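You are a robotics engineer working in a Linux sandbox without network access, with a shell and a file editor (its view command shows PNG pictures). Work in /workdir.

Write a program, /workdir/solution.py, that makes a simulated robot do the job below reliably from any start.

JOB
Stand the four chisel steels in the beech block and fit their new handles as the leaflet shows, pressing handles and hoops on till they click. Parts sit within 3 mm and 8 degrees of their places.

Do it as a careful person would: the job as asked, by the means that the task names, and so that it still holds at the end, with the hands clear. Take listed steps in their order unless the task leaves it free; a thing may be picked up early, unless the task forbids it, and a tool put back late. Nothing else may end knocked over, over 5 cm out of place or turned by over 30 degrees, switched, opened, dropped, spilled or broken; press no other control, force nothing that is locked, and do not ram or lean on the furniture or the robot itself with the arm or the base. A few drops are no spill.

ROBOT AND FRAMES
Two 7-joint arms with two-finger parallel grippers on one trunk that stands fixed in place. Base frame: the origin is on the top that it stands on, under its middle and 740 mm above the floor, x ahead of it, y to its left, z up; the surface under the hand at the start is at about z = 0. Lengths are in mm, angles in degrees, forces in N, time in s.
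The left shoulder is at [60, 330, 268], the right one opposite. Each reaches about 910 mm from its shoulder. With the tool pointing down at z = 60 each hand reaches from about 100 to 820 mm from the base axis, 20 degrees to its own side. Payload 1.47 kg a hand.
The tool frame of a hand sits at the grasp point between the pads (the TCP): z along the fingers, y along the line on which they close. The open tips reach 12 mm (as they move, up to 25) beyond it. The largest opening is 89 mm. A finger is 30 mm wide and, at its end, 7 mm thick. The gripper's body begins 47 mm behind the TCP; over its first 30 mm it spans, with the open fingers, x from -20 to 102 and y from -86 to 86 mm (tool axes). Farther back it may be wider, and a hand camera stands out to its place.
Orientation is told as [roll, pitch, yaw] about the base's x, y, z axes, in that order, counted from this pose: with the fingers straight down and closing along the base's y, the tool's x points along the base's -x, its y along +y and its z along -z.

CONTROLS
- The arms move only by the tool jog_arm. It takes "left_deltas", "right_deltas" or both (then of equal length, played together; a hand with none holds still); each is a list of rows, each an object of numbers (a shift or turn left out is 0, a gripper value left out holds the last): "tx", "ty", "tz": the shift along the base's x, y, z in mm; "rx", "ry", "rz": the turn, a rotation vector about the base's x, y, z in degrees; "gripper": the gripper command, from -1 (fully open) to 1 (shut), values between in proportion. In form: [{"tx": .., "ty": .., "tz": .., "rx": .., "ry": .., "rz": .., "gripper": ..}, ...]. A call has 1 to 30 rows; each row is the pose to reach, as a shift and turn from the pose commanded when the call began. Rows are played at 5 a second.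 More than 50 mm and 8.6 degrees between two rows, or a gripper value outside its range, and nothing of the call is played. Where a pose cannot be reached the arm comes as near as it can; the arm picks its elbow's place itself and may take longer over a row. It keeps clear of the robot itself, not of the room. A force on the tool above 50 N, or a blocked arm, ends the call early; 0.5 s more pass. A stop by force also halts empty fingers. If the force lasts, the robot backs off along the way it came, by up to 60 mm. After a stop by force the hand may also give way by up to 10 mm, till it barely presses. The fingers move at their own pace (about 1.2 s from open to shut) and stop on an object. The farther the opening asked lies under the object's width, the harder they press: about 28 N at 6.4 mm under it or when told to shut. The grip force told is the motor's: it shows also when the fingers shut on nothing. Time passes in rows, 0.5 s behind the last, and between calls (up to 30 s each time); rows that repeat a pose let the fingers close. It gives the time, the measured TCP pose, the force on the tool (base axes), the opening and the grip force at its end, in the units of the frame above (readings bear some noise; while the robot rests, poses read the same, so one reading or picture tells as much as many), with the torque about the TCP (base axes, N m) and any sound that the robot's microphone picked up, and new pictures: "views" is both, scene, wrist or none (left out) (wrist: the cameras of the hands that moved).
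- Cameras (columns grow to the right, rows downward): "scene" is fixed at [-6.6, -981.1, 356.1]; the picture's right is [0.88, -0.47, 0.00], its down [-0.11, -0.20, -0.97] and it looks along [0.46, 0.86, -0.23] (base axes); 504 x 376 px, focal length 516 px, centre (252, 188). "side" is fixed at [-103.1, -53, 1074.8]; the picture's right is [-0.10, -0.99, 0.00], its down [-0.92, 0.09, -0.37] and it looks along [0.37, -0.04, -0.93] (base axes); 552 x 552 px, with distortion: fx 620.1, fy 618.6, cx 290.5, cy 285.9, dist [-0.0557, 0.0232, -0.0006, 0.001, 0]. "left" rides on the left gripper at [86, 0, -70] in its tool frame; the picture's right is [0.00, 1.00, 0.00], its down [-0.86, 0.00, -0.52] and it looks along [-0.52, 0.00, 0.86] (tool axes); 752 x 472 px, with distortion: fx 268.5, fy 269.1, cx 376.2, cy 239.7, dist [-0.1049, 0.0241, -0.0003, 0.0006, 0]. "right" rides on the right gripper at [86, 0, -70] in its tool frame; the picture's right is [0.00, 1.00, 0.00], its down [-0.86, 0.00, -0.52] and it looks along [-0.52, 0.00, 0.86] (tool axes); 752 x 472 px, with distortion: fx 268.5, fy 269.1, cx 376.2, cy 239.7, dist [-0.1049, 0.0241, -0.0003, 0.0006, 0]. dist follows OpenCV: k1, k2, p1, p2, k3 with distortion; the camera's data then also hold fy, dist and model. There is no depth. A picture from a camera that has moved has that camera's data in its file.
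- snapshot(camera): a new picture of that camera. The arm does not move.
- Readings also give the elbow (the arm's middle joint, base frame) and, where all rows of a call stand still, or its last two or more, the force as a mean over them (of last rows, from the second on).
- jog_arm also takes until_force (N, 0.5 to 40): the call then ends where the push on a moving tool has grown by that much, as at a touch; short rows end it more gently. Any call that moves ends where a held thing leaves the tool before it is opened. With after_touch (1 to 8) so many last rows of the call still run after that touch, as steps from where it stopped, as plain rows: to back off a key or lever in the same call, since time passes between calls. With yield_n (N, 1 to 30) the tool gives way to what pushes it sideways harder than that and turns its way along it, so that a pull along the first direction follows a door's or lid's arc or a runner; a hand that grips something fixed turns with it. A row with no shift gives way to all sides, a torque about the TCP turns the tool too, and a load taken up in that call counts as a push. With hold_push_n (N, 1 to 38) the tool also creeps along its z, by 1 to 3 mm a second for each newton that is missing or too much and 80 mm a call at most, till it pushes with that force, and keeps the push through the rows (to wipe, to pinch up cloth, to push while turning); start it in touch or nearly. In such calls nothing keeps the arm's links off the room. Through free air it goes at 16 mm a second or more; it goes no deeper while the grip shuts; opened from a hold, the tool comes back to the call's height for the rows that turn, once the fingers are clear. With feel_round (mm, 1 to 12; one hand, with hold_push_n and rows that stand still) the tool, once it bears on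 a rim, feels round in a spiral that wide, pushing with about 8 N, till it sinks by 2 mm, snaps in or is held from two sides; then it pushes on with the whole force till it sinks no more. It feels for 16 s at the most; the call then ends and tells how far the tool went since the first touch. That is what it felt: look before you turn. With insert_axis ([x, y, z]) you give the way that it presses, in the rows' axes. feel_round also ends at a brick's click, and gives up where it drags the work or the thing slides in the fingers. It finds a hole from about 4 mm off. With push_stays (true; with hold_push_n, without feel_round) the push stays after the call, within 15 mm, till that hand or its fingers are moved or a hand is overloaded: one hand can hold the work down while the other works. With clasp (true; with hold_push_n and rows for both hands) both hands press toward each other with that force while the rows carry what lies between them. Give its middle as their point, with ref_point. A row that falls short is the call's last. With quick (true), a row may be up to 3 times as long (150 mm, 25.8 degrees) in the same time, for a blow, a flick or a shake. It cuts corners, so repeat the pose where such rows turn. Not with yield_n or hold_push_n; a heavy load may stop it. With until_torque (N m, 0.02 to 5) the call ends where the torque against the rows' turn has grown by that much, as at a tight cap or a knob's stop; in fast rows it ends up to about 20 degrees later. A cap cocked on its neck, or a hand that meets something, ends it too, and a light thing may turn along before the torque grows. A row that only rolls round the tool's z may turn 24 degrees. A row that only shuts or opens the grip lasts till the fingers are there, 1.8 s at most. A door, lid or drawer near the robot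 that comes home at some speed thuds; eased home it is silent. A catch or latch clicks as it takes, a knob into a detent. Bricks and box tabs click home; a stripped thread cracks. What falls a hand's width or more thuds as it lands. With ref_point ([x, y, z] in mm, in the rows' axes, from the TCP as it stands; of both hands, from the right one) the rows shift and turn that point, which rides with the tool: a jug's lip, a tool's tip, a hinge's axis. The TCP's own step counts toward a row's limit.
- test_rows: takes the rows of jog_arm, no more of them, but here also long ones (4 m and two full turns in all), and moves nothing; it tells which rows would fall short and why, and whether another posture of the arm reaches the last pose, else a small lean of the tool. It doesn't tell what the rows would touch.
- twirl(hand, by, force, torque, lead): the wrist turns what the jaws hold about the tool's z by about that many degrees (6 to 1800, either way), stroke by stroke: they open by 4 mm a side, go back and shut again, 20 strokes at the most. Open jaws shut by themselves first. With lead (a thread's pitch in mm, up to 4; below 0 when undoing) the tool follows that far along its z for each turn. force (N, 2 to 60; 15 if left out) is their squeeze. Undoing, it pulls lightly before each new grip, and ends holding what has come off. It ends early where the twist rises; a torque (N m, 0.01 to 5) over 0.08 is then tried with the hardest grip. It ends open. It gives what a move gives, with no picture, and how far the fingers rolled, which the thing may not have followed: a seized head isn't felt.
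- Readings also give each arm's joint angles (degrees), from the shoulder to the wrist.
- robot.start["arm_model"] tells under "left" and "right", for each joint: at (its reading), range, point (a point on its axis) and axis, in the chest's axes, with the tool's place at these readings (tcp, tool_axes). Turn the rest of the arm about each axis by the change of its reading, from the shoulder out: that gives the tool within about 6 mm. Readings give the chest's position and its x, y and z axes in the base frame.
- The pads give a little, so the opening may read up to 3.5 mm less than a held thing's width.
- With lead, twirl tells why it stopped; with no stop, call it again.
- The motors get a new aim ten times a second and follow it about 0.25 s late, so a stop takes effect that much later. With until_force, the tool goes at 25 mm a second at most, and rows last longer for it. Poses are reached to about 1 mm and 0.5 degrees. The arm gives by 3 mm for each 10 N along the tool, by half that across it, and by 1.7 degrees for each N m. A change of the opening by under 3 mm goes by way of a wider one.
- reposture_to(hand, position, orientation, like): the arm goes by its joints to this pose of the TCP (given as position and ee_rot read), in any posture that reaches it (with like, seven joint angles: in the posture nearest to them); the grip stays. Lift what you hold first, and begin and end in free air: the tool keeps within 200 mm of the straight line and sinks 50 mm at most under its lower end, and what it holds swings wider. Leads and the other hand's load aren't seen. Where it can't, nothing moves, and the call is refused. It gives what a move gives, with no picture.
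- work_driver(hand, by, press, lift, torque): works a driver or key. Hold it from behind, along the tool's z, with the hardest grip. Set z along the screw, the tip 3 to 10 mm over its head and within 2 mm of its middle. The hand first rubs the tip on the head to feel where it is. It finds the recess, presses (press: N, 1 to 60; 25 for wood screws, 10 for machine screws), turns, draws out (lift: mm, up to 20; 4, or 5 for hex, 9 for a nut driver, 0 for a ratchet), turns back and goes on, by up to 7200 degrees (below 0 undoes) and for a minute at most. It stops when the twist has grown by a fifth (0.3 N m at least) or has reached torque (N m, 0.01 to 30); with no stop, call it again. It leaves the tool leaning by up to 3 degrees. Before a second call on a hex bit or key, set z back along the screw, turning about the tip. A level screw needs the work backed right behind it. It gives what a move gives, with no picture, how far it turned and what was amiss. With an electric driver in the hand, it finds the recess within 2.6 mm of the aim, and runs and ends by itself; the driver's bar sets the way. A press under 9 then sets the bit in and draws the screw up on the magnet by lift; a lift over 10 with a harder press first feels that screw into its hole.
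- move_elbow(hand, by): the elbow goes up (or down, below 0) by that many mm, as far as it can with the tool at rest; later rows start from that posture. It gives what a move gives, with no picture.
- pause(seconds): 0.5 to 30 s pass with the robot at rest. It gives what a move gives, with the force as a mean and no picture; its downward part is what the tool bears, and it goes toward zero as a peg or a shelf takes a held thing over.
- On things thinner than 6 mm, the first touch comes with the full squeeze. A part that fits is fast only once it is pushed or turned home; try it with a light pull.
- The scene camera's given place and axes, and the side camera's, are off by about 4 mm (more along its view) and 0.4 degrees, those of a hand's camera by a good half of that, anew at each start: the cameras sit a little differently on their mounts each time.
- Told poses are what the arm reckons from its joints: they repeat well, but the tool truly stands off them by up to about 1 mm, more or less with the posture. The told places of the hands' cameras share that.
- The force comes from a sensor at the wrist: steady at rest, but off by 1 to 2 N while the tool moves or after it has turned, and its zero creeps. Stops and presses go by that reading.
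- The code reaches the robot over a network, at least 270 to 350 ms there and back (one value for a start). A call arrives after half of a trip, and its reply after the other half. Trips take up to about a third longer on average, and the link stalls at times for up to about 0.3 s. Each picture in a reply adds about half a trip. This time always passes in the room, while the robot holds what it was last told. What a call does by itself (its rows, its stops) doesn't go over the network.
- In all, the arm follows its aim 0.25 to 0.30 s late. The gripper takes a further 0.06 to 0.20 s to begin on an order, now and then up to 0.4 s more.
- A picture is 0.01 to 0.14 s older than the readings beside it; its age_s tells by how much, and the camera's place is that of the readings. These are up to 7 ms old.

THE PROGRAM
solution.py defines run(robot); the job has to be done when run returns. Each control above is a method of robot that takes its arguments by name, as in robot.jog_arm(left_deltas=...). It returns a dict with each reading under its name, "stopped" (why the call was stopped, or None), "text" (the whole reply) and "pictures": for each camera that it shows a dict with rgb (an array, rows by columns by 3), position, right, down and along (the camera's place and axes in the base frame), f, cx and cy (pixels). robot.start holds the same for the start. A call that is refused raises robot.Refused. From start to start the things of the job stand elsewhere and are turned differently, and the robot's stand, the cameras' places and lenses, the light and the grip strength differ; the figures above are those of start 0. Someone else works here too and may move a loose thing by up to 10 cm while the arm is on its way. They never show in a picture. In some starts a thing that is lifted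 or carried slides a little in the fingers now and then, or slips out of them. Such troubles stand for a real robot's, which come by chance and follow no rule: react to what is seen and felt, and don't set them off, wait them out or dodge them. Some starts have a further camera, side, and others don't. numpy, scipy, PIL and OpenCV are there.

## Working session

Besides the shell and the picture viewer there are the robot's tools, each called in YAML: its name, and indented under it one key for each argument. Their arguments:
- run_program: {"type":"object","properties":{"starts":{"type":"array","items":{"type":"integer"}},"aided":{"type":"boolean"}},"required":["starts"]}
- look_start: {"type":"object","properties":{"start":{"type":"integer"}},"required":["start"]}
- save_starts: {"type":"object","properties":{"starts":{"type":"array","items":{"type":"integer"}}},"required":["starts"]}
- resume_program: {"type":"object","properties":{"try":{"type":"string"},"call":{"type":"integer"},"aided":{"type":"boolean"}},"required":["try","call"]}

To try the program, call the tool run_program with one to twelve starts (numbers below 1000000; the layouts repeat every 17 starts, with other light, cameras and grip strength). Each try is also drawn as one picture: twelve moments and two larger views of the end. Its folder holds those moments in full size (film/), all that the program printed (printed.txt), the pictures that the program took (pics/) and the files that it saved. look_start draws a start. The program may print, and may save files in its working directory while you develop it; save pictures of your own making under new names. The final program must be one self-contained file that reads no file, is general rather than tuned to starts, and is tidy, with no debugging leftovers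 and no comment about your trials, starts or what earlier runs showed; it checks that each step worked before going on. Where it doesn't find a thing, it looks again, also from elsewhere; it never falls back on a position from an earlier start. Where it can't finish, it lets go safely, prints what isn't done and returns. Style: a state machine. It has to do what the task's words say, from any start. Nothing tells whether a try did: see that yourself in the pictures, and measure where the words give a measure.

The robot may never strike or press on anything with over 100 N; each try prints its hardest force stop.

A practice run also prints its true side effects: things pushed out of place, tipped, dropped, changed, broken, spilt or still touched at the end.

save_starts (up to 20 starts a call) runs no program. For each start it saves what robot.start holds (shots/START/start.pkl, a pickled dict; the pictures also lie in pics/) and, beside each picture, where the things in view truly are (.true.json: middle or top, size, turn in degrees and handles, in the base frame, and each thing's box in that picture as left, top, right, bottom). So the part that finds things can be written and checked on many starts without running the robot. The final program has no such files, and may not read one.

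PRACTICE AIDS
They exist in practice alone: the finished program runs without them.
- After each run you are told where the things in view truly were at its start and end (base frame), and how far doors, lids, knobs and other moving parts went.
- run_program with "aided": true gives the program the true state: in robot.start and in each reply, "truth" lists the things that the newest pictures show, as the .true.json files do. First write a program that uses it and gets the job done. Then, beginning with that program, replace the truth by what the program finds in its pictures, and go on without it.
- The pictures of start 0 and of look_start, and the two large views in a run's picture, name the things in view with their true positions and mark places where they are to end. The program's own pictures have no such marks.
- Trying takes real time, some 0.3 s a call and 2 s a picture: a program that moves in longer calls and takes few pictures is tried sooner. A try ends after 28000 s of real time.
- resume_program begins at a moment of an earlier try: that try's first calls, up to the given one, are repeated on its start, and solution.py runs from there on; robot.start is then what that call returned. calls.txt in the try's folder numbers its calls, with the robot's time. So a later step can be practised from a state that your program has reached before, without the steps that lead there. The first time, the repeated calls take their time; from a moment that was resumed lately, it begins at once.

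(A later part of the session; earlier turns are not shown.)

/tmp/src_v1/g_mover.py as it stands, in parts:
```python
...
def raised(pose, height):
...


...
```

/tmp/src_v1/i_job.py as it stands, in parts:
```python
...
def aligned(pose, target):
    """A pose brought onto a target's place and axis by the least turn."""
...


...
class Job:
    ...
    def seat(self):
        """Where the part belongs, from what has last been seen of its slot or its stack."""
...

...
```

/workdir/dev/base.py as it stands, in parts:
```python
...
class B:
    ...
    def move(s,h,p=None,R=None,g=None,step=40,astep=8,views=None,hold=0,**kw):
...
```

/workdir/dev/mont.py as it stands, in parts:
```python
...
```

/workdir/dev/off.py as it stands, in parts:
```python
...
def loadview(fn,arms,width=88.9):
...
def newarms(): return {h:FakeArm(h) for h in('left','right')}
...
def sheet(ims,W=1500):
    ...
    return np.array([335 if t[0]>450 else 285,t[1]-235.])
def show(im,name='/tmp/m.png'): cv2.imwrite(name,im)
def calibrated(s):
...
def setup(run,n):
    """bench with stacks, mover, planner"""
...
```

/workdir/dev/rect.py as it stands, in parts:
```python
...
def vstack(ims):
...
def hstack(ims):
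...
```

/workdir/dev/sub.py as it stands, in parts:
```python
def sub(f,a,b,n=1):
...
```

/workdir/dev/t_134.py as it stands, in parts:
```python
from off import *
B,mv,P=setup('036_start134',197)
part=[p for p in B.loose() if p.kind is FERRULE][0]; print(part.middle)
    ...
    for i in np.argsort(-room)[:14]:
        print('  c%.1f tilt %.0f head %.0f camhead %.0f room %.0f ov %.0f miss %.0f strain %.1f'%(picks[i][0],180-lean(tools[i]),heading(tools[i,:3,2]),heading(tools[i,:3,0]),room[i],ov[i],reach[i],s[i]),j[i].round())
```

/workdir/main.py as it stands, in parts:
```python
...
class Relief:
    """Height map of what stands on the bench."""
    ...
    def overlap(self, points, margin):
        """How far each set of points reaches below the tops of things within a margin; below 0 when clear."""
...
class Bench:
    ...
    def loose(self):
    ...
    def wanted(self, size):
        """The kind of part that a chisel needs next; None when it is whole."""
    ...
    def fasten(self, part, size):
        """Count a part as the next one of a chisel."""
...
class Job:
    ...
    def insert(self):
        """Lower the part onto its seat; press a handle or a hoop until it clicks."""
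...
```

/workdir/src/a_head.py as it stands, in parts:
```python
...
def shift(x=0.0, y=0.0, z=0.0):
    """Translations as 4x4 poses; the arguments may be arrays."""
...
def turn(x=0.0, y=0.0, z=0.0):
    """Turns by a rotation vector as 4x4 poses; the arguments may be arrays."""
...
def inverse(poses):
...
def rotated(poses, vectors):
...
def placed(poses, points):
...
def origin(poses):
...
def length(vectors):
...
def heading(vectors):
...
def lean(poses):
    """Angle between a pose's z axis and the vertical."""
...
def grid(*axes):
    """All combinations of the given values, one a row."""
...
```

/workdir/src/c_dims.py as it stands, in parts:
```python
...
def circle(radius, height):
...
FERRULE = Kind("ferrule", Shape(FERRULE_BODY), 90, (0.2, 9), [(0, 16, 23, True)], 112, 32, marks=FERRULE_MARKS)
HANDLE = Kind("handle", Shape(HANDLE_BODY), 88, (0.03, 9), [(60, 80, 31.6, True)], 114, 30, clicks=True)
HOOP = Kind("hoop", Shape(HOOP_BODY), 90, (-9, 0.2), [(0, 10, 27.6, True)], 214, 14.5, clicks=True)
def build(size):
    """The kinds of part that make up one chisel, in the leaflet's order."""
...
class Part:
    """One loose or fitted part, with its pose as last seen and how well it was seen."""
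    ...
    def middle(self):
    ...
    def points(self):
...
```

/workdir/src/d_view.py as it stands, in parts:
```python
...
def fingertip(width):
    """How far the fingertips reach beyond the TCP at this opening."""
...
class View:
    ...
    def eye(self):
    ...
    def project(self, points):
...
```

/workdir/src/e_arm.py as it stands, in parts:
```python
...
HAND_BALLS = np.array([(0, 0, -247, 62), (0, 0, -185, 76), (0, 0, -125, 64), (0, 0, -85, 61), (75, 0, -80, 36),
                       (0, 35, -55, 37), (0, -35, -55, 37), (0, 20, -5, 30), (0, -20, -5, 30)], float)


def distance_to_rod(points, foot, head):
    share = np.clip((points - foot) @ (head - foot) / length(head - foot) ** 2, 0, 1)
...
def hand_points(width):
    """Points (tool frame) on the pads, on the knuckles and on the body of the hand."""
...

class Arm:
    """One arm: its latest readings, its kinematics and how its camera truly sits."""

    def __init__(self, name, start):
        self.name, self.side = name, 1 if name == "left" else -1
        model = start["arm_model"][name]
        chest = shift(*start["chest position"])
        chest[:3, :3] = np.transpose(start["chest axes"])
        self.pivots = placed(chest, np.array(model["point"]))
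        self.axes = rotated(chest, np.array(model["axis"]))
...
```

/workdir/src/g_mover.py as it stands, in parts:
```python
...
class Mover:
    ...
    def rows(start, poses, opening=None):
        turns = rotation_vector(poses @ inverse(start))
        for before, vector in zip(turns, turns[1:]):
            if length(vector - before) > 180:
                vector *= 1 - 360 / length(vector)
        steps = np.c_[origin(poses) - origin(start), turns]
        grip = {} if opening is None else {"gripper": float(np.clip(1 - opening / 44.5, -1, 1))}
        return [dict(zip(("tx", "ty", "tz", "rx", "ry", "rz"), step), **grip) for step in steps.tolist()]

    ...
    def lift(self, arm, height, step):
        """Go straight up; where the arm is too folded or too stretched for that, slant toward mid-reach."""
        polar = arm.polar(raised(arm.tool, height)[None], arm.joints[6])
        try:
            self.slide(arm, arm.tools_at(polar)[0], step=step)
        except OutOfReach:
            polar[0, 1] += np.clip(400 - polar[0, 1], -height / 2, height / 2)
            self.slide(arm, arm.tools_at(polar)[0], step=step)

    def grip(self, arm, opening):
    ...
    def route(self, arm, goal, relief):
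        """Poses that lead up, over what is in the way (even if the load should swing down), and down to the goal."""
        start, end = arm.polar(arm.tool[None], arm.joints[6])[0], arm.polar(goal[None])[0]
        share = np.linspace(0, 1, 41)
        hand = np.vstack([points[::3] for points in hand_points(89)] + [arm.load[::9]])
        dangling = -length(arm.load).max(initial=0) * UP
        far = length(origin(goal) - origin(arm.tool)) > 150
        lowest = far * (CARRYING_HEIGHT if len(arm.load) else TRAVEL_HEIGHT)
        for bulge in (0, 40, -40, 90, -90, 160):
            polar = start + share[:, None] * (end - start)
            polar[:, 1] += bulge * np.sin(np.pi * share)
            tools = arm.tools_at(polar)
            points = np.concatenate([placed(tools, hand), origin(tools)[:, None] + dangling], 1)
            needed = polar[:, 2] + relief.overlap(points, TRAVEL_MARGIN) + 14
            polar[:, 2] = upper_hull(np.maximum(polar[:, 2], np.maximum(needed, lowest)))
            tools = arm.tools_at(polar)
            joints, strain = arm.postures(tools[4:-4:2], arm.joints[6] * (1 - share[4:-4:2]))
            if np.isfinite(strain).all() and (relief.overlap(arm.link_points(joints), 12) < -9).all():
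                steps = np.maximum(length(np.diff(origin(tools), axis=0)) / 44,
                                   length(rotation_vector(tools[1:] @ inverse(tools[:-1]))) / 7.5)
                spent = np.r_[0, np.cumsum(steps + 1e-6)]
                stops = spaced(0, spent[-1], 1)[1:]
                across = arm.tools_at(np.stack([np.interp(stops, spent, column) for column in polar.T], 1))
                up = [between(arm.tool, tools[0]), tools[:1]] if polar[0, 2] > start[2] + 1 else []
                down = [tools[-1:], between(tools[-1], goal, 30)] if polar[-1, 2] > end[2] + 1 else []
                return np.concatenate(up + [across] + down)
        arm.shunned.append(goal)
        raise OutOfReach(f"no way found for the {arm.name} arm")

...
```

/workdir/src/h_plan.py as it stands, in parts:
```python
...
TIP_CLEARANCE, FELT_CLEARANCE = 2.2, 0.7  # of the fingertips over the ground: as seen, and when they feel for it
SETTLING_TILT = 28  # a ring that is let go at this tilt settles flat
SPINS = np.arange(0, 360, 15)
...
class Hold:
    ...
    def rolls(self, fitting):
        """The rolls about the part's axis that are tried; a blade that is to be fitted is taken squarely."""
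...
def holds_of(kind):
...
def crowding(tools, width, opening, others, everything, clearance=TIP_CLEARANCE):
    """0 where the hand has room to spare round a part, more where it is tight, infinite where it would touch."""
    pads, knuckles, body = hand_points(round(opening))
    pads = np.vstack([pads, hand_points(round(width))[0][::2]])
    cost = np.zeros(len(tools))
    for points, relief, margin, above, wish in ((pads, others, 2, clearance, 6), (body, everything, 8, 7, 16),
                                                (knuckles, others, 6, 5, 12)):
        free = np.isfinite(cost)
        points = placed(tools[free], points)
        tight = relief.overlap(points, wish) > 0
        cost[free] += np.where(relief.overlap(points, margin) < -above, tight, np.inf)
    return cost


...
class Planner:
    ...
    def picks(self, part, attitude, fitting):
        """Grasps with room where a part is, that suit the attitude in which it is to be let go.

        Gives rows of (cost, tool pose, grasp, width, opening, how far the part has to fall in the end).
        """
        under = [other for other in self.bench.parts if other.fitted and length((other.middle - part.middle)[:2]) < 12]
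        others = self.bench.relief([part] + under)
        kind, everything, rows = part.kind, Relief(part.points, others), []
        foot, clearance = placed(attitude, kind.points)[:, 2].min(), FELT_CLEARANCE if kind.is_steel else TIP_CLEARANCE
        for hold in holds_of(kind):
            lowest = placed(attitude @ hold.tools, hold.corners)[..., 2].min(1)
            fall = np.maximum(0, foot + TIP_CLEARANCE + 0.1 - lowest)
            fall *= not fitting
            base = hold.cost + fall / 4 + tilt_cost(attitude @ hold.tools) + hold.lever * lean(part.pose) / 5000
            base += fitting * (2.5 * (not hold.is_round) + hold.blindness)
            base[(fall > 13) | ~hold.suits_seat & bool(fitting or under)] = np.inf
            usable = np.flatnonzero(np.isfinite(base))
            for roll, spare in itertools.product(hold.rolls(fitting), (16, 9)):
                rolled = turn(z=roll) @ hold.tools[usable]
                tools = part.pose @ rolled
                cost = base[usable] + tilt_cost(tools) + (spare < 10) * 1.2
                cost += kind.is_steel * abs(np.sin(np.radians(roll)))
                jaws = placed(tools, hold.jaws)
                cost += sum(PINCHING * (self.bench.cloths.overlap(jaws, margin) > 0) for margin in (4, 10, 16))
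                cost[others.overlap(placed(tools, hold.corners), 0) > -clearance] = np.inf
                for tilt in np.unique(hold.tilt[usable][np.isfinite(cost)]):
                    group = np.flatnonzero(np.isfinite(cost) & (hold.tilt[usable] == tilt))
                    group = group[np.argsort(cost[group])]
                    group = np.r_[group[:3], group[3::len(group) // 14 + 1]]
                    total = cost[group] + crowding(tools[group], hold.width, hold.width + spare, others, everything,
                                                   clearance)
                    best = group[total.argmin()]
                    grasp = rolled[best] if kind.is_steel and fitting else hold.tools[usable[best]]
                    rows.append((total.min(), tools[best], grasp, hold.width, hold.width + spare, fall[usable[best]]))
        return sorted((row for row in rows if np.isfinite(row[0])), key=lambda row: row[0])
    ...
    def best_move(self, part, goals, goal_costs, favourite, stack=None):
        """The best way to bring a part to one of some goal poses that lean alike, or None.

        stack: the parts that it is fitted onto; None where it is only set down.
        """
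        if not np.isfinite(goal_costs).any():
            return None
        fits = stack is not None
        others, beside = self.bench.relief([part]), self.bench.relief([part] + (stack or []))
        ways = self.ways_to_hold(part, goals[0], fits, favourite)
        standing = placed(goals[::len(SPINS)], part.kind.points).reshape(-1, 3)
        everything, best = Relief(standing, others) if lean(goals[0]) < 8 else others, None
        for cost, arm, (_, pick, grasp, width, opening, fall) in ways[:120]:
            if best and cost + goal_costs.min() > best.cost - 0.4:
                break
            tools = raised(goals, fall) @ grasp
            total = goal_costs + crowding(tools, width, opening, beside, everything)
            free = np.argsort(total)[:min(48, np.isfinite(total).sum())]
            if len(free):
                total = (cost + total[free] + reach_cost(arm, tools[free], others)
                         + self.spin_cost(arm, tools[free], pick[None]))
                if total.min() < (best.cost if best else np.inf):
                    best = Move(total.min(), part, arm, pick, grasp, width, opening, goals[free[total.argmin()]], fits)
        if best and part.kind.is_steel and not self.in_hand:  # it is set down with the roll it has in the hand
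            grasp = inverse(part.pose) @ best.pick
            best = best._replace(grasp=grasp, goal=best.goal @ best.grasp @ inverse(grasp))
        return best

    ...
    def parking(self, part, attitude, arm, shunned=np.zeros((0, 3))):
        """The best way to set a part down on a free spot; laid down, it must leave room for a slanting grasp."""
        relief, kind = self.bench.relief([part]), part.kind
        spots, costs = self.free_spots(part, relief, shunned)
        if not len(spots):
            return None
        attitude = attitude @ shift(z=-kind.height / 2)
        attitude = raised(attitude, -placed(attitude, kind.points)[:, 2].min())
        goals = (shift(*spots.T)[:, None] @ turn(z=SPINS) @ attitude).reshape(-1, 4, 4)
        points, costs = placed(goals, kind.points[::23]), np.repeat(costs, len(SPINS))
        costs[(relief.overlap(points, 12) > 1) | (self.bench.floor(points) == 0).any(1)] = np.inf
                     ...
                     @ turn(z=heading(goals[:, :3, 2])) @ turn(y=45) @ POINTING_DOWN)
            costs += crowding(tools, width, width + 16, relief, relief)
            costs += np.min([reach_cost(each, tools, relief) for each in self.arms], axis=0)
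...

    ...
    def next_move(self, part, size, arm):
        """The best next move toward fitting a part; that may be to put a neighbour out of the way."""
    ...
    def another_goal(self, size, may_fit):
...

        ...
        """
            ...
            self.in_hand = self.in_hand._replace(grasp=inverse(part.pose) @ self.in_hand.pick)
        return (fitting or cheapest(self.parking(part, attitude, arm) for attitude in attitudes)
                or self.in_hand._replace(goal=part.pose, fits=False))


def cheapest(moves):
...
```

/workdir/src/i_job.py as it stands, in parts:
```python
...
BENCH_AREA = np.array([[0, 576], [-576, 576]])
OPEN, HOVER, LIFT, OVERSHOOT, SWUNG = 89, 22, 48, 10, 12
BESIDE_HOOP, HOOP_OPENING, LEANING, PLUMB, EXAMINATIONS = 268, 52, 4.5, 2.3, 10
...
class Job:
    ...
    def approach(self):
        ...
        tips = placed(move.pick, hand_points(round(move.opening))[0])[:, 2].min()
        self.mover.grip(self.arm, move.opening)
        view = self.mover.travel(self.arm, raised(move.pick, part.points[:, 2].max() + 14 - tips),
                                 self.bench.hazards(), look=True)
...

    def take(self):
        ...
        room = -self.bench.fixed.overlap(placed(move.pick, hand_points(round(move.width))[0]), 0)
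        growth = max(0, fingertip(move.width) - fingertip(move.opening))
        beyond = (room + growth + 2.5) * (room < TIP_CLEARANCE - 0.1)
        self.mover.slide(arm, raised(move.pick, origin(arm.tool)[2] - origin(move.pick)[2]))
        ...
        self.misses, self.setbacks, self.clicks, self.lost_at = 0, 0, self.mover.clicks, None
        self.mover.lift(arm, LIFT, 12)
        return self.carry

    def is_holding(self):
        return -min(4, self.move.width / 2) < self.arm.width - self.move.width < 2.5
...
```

View /workdir/runs/041_start221/film.png

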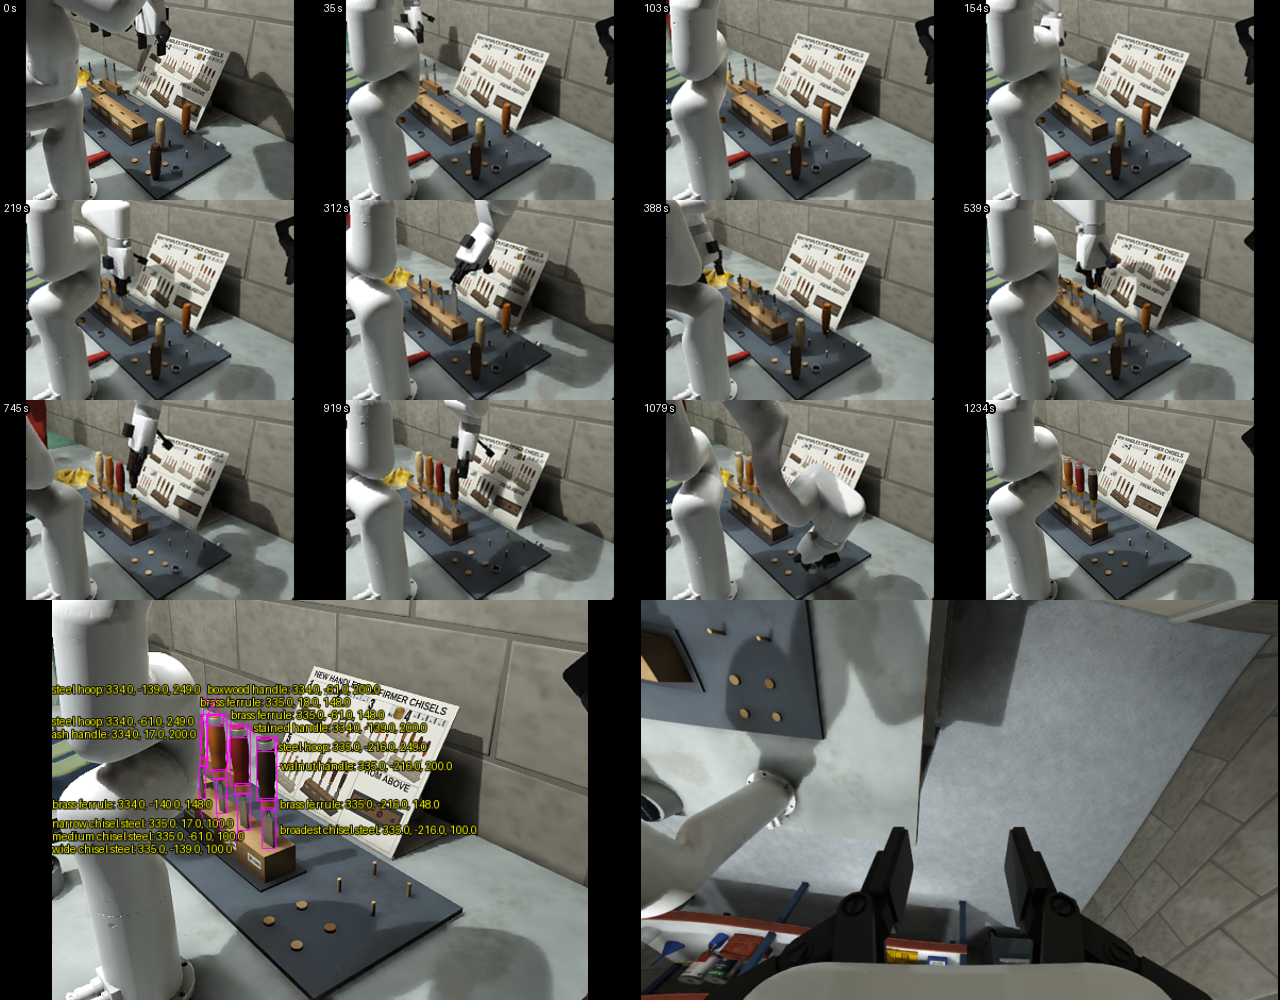

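```bash
cd /workdir; python - <<'E'
import cv2, numpy as np, json, sys
sys.path.insert(0,'dev')
from off import *
names="360 367 370 371 376 380 384 388 393 397".split()
tiles=[]; arms=newarms()
for n in names:
    f=f'runs/041_start221/pics/{n}_right.png'
    v=loadview(f,arms); T=v.tool
    print(n,origin(T),'tilt %.0f head %.0f camhead %.0f'%(180-lean(T),heading(T[:3,2]),heading(T[:3,0])))
    im=cv2.resize(cv2.imread(f),None,fx=.4,fy=.4,interpolation=cv2.INTER_AREA); cv2.putText(im,n,(2,14),0,0.5,(0,255,255),1); tiles.append(im)
cv2.imwrite('/tmp/m.png',np.vstack([np.hstack(tiles[i:i+5]) for i in range(0,len(tiles),5)]))
E
sed -n 322,360p runs/041_start221/calls.txt | awk '{printf "%s:%s:%s ",$1,$2,substr($4,1,1)}'
```

```text
360 [ 263.81 -429.67  163.12] tilt 15 head 150 camhead -30
367 [ 342.92 -217.33  266.86] tilt 16 head 164 camhead -16
370 [ 345.79 -217.75  261.9 ] tilt 18 head 164 camhead -16
371 [ 346.63 -217.31  264.74] tilt 16 head 166 camhead -16
376 [ 258.62 -429.4   134.86] tilt 14 head -0 camhead 180
380 [ 258.11 -429.77  135.22] tilt 14 head -0 camhead 180
384 [ 258.21 -429.28  134.42] tilt 14 head -0 camhead 180
388 [ 258.11 -429.07  134.32] tilt 14 head -0 camhead 180
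393 [ 257.91 -429.44  134.21] tilt 14 head 0 camhead 180
397 [ 258.89 -429.23  134.27] tilt 14 head 1 camhead 180
322:745.0:j 323:745.4:t 324:747.1:j 325:749.0:j 326:751.0:j 327:753.2:j 328:755.6:j 329:756.3:t 330:762.7:j 331:763.2:t 332:765.7:j 333:766.4:t 334:768.6:j 335:769.1:t 336:771.6:j 337:772.4:t 338:774.6:j 339:775.1:t 340:777.7:j 341:778.4:t 342:780.6:j 343:781.2:t 344:783.7:j 345:784.5:t 346:786.8:j 347:787.3:t 348:789.7:j 349:790.4:t 350:792.6:j 351:793.2:t 352:796.8:j 353:798.6:j 354:800.5:j 355:807.4:j 356:808.4:j 357:811.8:r 358:812.2:t 359:817.3:j 360:817.8:t 
```

View /tmp/m.png

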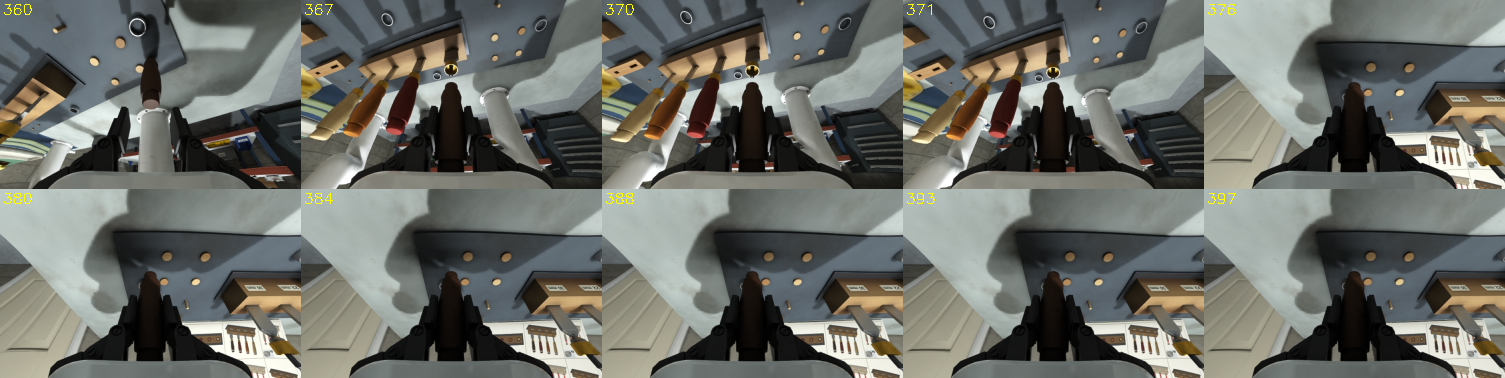

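```bash
cd /workdir; python - <<'E'
import sys; sys.path.insert(0,'dev')
from sub import sub
sub('e_arm.py', """class Arm:
    \"\"\"One arm:""", """def intrusion(tools, opening):
    \"\"\"How far the fingers reach into the zone that the robot keeps clear round each arm's column.\"\"\"
    half, tip = opening / 2, fingertip(opening)
    corners = placed(tools, grid((-15, 0, 15), (-half - 8, -half, half, half + 8), (tip - 40, tip)))
    return ZONE_RADIUS - length(np.abs(corners[..., :2]) - ZONE_CENTRE).min(-1)


class Arm:
    \"\"\"One arm:""")
sub('e_arm.py', """(0, 20, -5, 30), (0, -20, -5, 30)], float)
""", """(0, 20, -5, 30), (0, -20, -5, 30)], float)
ZONE_CENTRE, ZONE_RADIUS = np.array([75.0, 330.0]), 69  # of the room that it keeps round the left arm's column
OPEN = 89
""")
sub('i_job.py', "OPEN, HOVER, LIFT, OVERSHOOT, SWUNG = 89, 22, 48, 10, 12", "HOVER, LIFT, OVERSHOOT, SWUNG = 22, 48, 10, 12")
sub('g_mover.py', "hand_points(89)", "hand_points(OPEN)")
sub('h_plan.py', "hand_points(89)", "hand_points(OPEN)")
sub('g_mover.py', "vector *= 1 - 360 / length(vector)", "vector *= 1 - 360 / max(length(vector), 1e-9)")
sub('g_mover.py', """        \"\"\"Go straight up; where the arm is too folded or too stretched for that, slant toward mid-reach.\"\"\"
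        polar = arm.polar(raised(arm.tool, height)[None], arm.joints[6])
""", """        \"\"\"Go up; slant away from a column that is near, and toward mid-reach where the arm is folded or stretched.\"\"\"
        away = origin(arm.tool)[:2] - np.copysign(ZONE_CENTRE, origin(arm.tool)[:2])
        away *= max(0, intrusion(arm.tool, arm.width)) / length(away)
        polar = arm.polar((shift(*away, height) @ arm.tool)[None], arm.joints[6])
""")
sub('h_plan.py', """SETTLING_TILT = 28""", """SPARE, TIGHT = 16, 9  # by how much the fingers open wider than a part, as a rule and where room is scarce
SETTLING_TILT = 28""")
sub('h_plan.py', """    pads = np.vstack([pads, hand_points(round(width))[0][::2]])
""", """    pads = np.vstack([pads] + [hand_points(round(each))[0][::2] for each in np.arange(width, opening - 8, SPARE)])
""")
sub('h_plan.py', """        \"\"\"Grasps with room where a part is, that suit the attitude in which it is to be let go.

""", """        \"\"\"Grasps with room where a part is, that suit the attitude in which it is to be let go.

        Close to a column the fingers may open fully, so that they come down on either side of its zone.
""")
sub('h_plan.py', """        for hold in holds_of(kind):
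            lowest =""", """        is_by_column = length(np.abs(part.points[:, :2]) - ZONE_CENTRE).min() < ZONE_RADIUS + 20
        for hold in holds_of(kind):
            lowest =""")
sub('h_plan.py', """            for roll, spare in itertools.product(hold.rolls(fitting), (16, 9)):
""", """            spares = [SPARE, TIGHT] + [OPEN - hold.width] * bool(is_by_column)
            for roll, spare in itertools.product(hold.rolls(fitting), spares):
""")
sub('h_plan.py', """(spare < 10) * 1.2
""", """(spare != SPARE) * 1.2
""")
sub('h_plan.py', """                cost[others.overlap(placed(tools, hold.corners), 0) > -clearance] = np.inf
""", """                cost[others.overlap(placed(tools, hold.corners), 0) > -clearance] = np.inf
                cost[intrusion(tools, hold.width + spare) > 0] = np.inf
""")
sub('h_plan.py', """        everything, best = Relief(standing, others) if lean(goals[0]) < 8 else others, None
""", """        everything, best = Relief(standing, others) if lean(goals[0]) < 8 and not self.in_hand else others, None
""")
sub('h_plan.py', """            total = goal_costs + crowding(tools, width, opening, beside, everything)
""", """            total = goal_costs + crowding(tools, width, min(opening, width + SPARE), beside, everything)
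""")
sub('h_plan.py', """crowding(tools, width, width + 16, relief, relief)""", """crowding(tools, width, width + SPARE, relief, relief)""")
sub('h_plan.py', """        return (fitting or cheapest(self.parking(part, attitude, arm) for attitude in attitudes)
                or self.in_hand._replace(goal=part.pose, fits=False))
""", """        back = aligned(self.in_hand.pick @ inverse(self.in_hand.grasp), part.pose)
        return (fitting or cheapest(self.parking(part, attitude, arm) for attitude in attitudes)
                or self.in_hand._replace(goal=back, fits=False))
""")
sub('i_job.py', """        growth = max(0, fingertip(move.width) - fingertip(move.opening))
""", """        growth = max(0, fingertip(move.width) - fingertip(move.opening)) * -move.pick[2, 2]
""")
sub('i_job.py', """        self.mover.lift(arm, LIFT, 12)
        return self.carry
""", """        self.mover.lift(arm, LIFT, 12)
        self.opening = min(move.opening, move.width + SPARE)
        return self.carry
""")
sub('i_job.py', """        self.mover.grip(self.arm, move.opening)
        if move.fits and not part.kind.clicks:""", """        self.mover.grip(self.arm, min(move.opening, move.width + SPARE))
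        if move.fits and not part.kind.clicks:""")
E
bash dev/build.sh; cat > dev/t_col.py <<'E'
from off import *
import sys
B,mv,P=setup('036_start134',197)
ring=[p for p in B.loose() if p.kind is FERRULE][0]; B.parts.remove(ring)
print('board',origin(B.board),[ (p.kind.name[:3],p.middle[:2].round()) for p in B.loose()])
kind={'f':FERRULE,'o':HOOP,'h':HANDLE}[sys.argv[1]]; tilt=float(sys.argv[2]); side=int(sys.argv[3])
while len(B.stacks[3])<build(3).index(kind):
    k=B.wanted(3); q=Part(k,B.seat(3)); B.parts.append(q); B.fasten(q,3)
for bearing in eval(sys.argv[4]):
    out=[]
    for d in eval(sys.argv[5]):
        c=np.array([60,330*side,0])+rotated(turn(z=bearing*side),np.array([d,0,0.]))
        pose=turn(z=bearing*3.3)@turn(y=tilt)@shift(z=-kind.height/2); pose=raised(pose,-placed(pose,kind.points)[:,2].min())
        p=Part(kind,shift(*c)@pose); p.size=3; B.parts.append(p)
        t=time.time(); m=P.next_move(p,3,mv.arms[0]); B.parts.remove(p)
        out.append('%d:'%d+('NONE' if not m else 'other' if m.part is not p else '%s c%.0f t%.0f o%.0f%s'%(m.arm.name[0],m.cost,180-lean(m.pick),m.opening,'' if m.fits else 'p')))
    print(bearing,' | '.join(out),'%.1fs'%(time.time()-t))
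E
(python dev/t_col.py f 0 1 "(-80,-38,-10,20)" "(78,82,87,92,100,110)" > /tmp/a.txt &  python dev/t_col.py o 0 -1 "(-80,-38,-20,3)" "(80,83,87,92,100,110)" > /tmp/b.txt; wait); cat /tmp/a.txt /tmp/b.txt | cut -c1-330
```

```text
board [336.37 -49.55  -0.19] [('han', array([ 573., -501.])), ('han', array([ 221., -233.])), ('han', array([ 233., -434.])), ('han', array([501.,  45.])), ('hoo', array([ 329., -454.])), ('hoo', array([ 140., -103.])), ('hoo', array([237.,   8.])), ('hoo', array([509., -55.])), ('fer', array([340., -89.]))]
-80 78:l c23 t60 o89 | 82:l c15 t30 o39 | 87:l c13 t30 o39 | 92:l c11 t30 o39 | 100:l c10 t30 o39 | 110:l c7 t30 o39 0.8s
-38 78:l c22 t60 o89 | 82:l c16 t30 o89 | 87:l c14 t30 o89 | 92:l c13 t30 o39 | 100:l c8 t30 o39 | 110:l c7 t30 o39 0.8s
-10 78:l c23 t60 o89 | 82:l c17 t30 o89 | 87:l c15 t30 o89 | 92:l c13 t30 o89 | 100:l c10 t30 o39 | 110:l c7 t30 o39 0.7s
20 78:l c18 t30 o89 | 82:l c16 t30 o89 | 87:l c16 t30 o89 | 92:l c13 t30 o89 | 100:l c8 t30 o39 | 110:l c7 t30 o39 0.8s
board [336.37 -49.55  -0.19] [('han', array([ 573., -501.])), ('han', array([ 221., -233.])), ('han', array([ 233., -434.])), ('han', array([501.,  45.])), ('hoo', array([ 329., -454.])), ('hoo', array([ 140., -103.])), ('hoo', array([237.,   8.])), ('hoo', array([509., -55.])), ('fer', array([340., -89.]))]
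-80 80:r c25 t60 o89 | 83:r c25 t60 o89 | 87:r c23 t60 o89 | 92:r c13 t30 o44 | 100:r c10 t30 o44 | 110:r c8 t30 o44 0.9s
-38 80:other | 83:other | 87:other | 92:other | 100:other | 110:other 2.3s
-20 80:other | 83:other | 87:other | 92:other | 100:other | 110:other 2.1s
3 80:NONE | 83:NONE | 87:NONE | 92:NONE | 100:r c21 t60 o44 | 110:r c8 t30 o44 0.7s
```

```bash
cd /workdir; python - <<'E'
import sys; sys.path.insert(0,'dev')
from off import *
arms=newarms(); best=[]
for f in sorted(glob.glob('runs/041_start206/pics/*_right.png'))[-60:]:
    v=loadview(f,arms); c=np.array([120,-315,5.]); d=length(v.eye-c); u=v.project(c[None])[0]
    if 100<u[0]<650 and 60<u[1]<400: best.append((d,f,v.eye.round()))
best.sort(key=lambda b:b[0]); seen=[]; tiles=[]
for d,f,e in best:
    if any(length(e-s)<40 for s in seen): continue
    seen.append(e); v=loadview(f,arms); u=v.project(np.array([[115,-318,5.]]))[0].astype(int); s=5
    x0,y0=max(u[0]-75,0),max(u[1]-60,0); im=cv2.resize(v.rgb[y0:y0+120,x0:x0+150,::-1],None,fx=s,fy=s,interpolation=cv2.INTER_CUBIC)
    for r,z,col in((63,0,(0,255,0)),(63,8,(0,0,255)),(67,14,(255,0,0))):
        P=placed(turn(z=np.arange(-90,90,6)),np.array([[r,0,z]]))[:,0]+(60,-330,0)
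        for q in (v.project(P)-(x0,y0)+.5)*s: cv2.circle(im,(int(q[0]),int(q[1])),2,col,-1)
    tiles.append(im); print(f,d,e)
    if len(tiles)==4: break
show(sheet(tiles,1510))
E
```

```text
runs/041_start206/pics/595_right.png 209.0973457507292 [ 288. -217.   80.]
runs/041_start206/pics/709_right.png 305.6568173622175 [ 286. -217.  242.]
```

View /tmp/m.png

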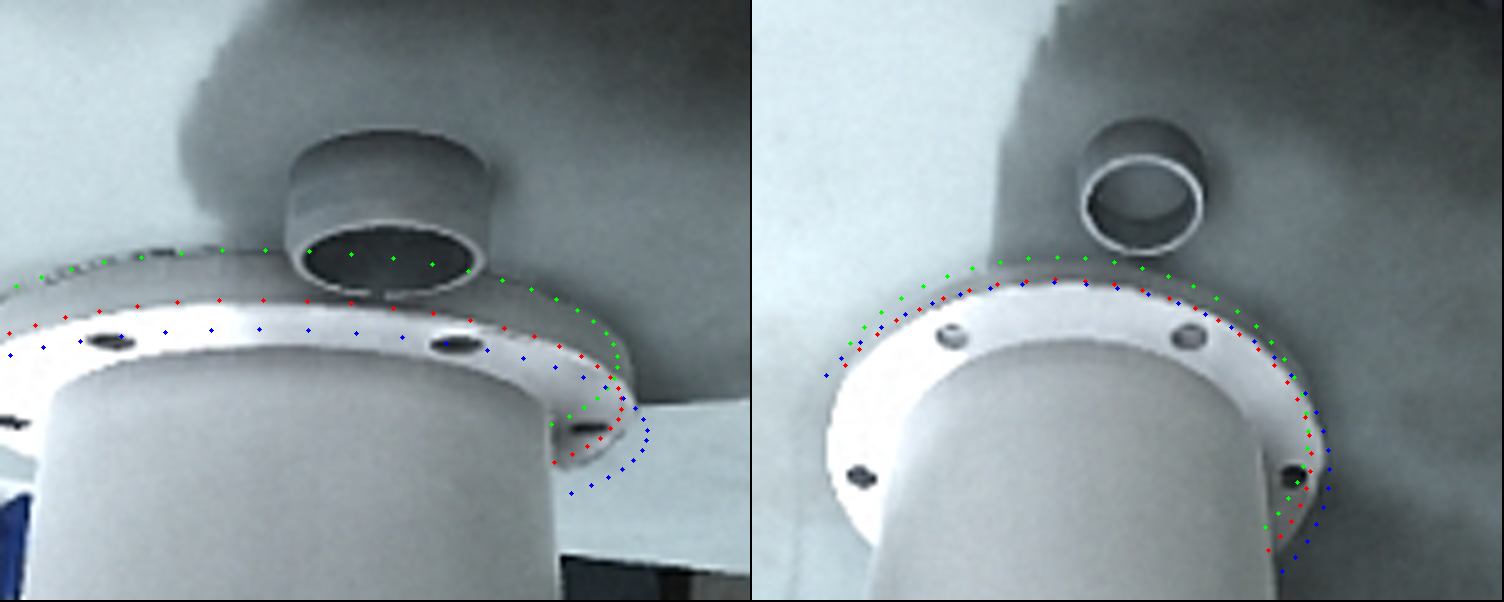

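```bash
cd /workdir; ls src dev; grep -n "def robot_and_room" -A32 src/f_bench.py; cat dev/t_col.py
```

```text
dev:
__pycache__
base.py
build.sh
dbg.py
dims.py
found34.pkl
found35.pkl
found36.pkl
found37.pkl
found38.pkl
found39.pkl
found40.pkl
found41.pkl
found42.pkl
found43.pkl
found44.pkl
found45.pkl
found46.pkl
found47.pkl
found48.pkl
found49.pkl
found50.pkl
geo.py
grasps.py
hooks.py
ls_truth.py
mont.py
mos.py
off.py
plot.py
probe_guard.py
probe_guard2.py
probe_guard3.py
rec.py
rect.py
resume.txt
resume_sol.py
sub.py
t_134.py
t_152.py
t_152b.py
t_162.py
t_177.py
t_b2.py
t_bev.py
t_bev2.py
t_block.py
t_cloth.py
t_cloth2.py
t_col.py
t_coll.py
t_coll2.py
t_coll3.py
t_cov.py
t_d2.py
t_d3.py
t_dim1.py
t_find.py
t_find2.py
t_flip.py
t_gate.py
t_guard.py
t_hand.py
t_held.py
t_held2.py
t_held3.py
t_leaf.py
t_leaf2.py
t_leaf3.py
t_lost.py
t_m44.py
t_m45.py
t_miss.py
t_ori.py
t_ori2.py
t_ori3.py
t_ori4.py
t_p70.py
t_p74.py
t_plan.py
t_plans.py
t_roll.py
t_route.py
t_seat.py
t_seat2.py
t_seat3.py
t_viv.py
truth.py
v.py
wrapper.py

src:
a_head.py
b_shapes.py
c_dims.py
d_view.py
e_arm.py
f_bench.py
g_mover.py
h_plan.py
i_job.py
60:def robot_and_room():
61-    """The mast, the arms' feet and the back wall."""
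62-    return np.vstack([post(0, 0, 52, 60), slab((-100, 80), (-31, 31), 110), slab((-100, 20), (-20, 20), 300),
63-                      slab((-150, -10), (-40, 40), 700), slab((725, 800), (-900, 900), 700)]
64-                     + [post(60, y, *size) for y in (330, -330) for size in ((67, 14), (50, 200))])
65-
66-
67-def leaflet(ys):
68-    """The leaning leaflet, from the middle of the block."""
69-    points = slab((205, 400), ys, 0.0)
70-    points[:, 2] = np.minimum(8 + 1.65 * (points[:, 0] - 205), 265)
71-    return points
72-
73-
74-def board_fittings():
75-    """The board with its racks and pegs."""
76-    return np.vstack([slab((-120, 180), (-390, 390), BOARD_TOP),
77-                      slab((41, 69), (205, 345), RACK_TOP), slab((121, 149), (205, 345), RACK_TOP)]
78-                     + [post(x, y, 3, 22) for x, y in grid((-80, -18), (230, 300))]
79-                     + [post(x, y, 9.5, 18) for x, y in grid((-80, -18), (-230, -300))]
80-                     + [post(x, y, 3, 48) for x, y in grid((52, 132), (-240, -320))])
81-
82-
83-def block_top():
84-    return np.vstack([slab((-48, 48), (-158, 158), 18), slab((-32, 32), (-148, 148), BLOCK_TOP)])
85-
86-
87-def unknown_bench():
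88-    """What may stand anywhere on the bench before it has been seen."""
89-    return np.vstack([slab((100, 725), (-620, 620), 170), leaflet((-420, 420)) + (270, 0, 0),
90-                      slab((600, 725), (-420, 420), 265)])
91-
92-
from off import *
import sys
B,mv,P=setup('036_start134',197)
ring=[p for p in B.loose() if p.kind is FERRULE][0]; B.parts.remove(ring)
print('board',origin(B.board),[ (p.kind.name[:3],p.middle[:2].round()) for p in B.loose()])
kind={'f':FERRULE,'o':HOOP,'h':HANDLE}[sys.argv[1]]; tilt=float(sys.argv[2]); side=int(sys.argv[3])
while len(B.stacks[3])<build(3).index(kind):
    k=B.wanted(3); q=Part(k,B.seat(3)); B.parts.append(q); B.fasten(q,3)
for bearing in eval(sys.argv[4]):
    out=[]
    for d in eval(sys.argv[5]):
        c=np.array([60,330*side,0])+rotated(turn(z=bearing*side),np.array([d,0,0.]))
        pose=turn(z=bearing*3.3)@turn(y=tilt)@shift(z=-kind.height/2); pose=raised(pose,-placed(pose,kind.points)[:,2].min())
        p=Part(kind,shift(*c)@pose); p.size=3; B.parts.append(p)
        t=time.time(); m=P.next_move(p,3,mv.arms[0]); B.parts.remove(p)
        out.append('%d:'%d+('NONE' if not m else 'other' if m.part is not p else '%s c%.0f t%.0f o%.0f%s'%(m.arm.name[0],m.cost,180-lean(m.pick),m.opening,'' if m.fits else 'p')))
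    print(bearing,' | '.join(out),'%.1fs'%(time.time()-t))
```

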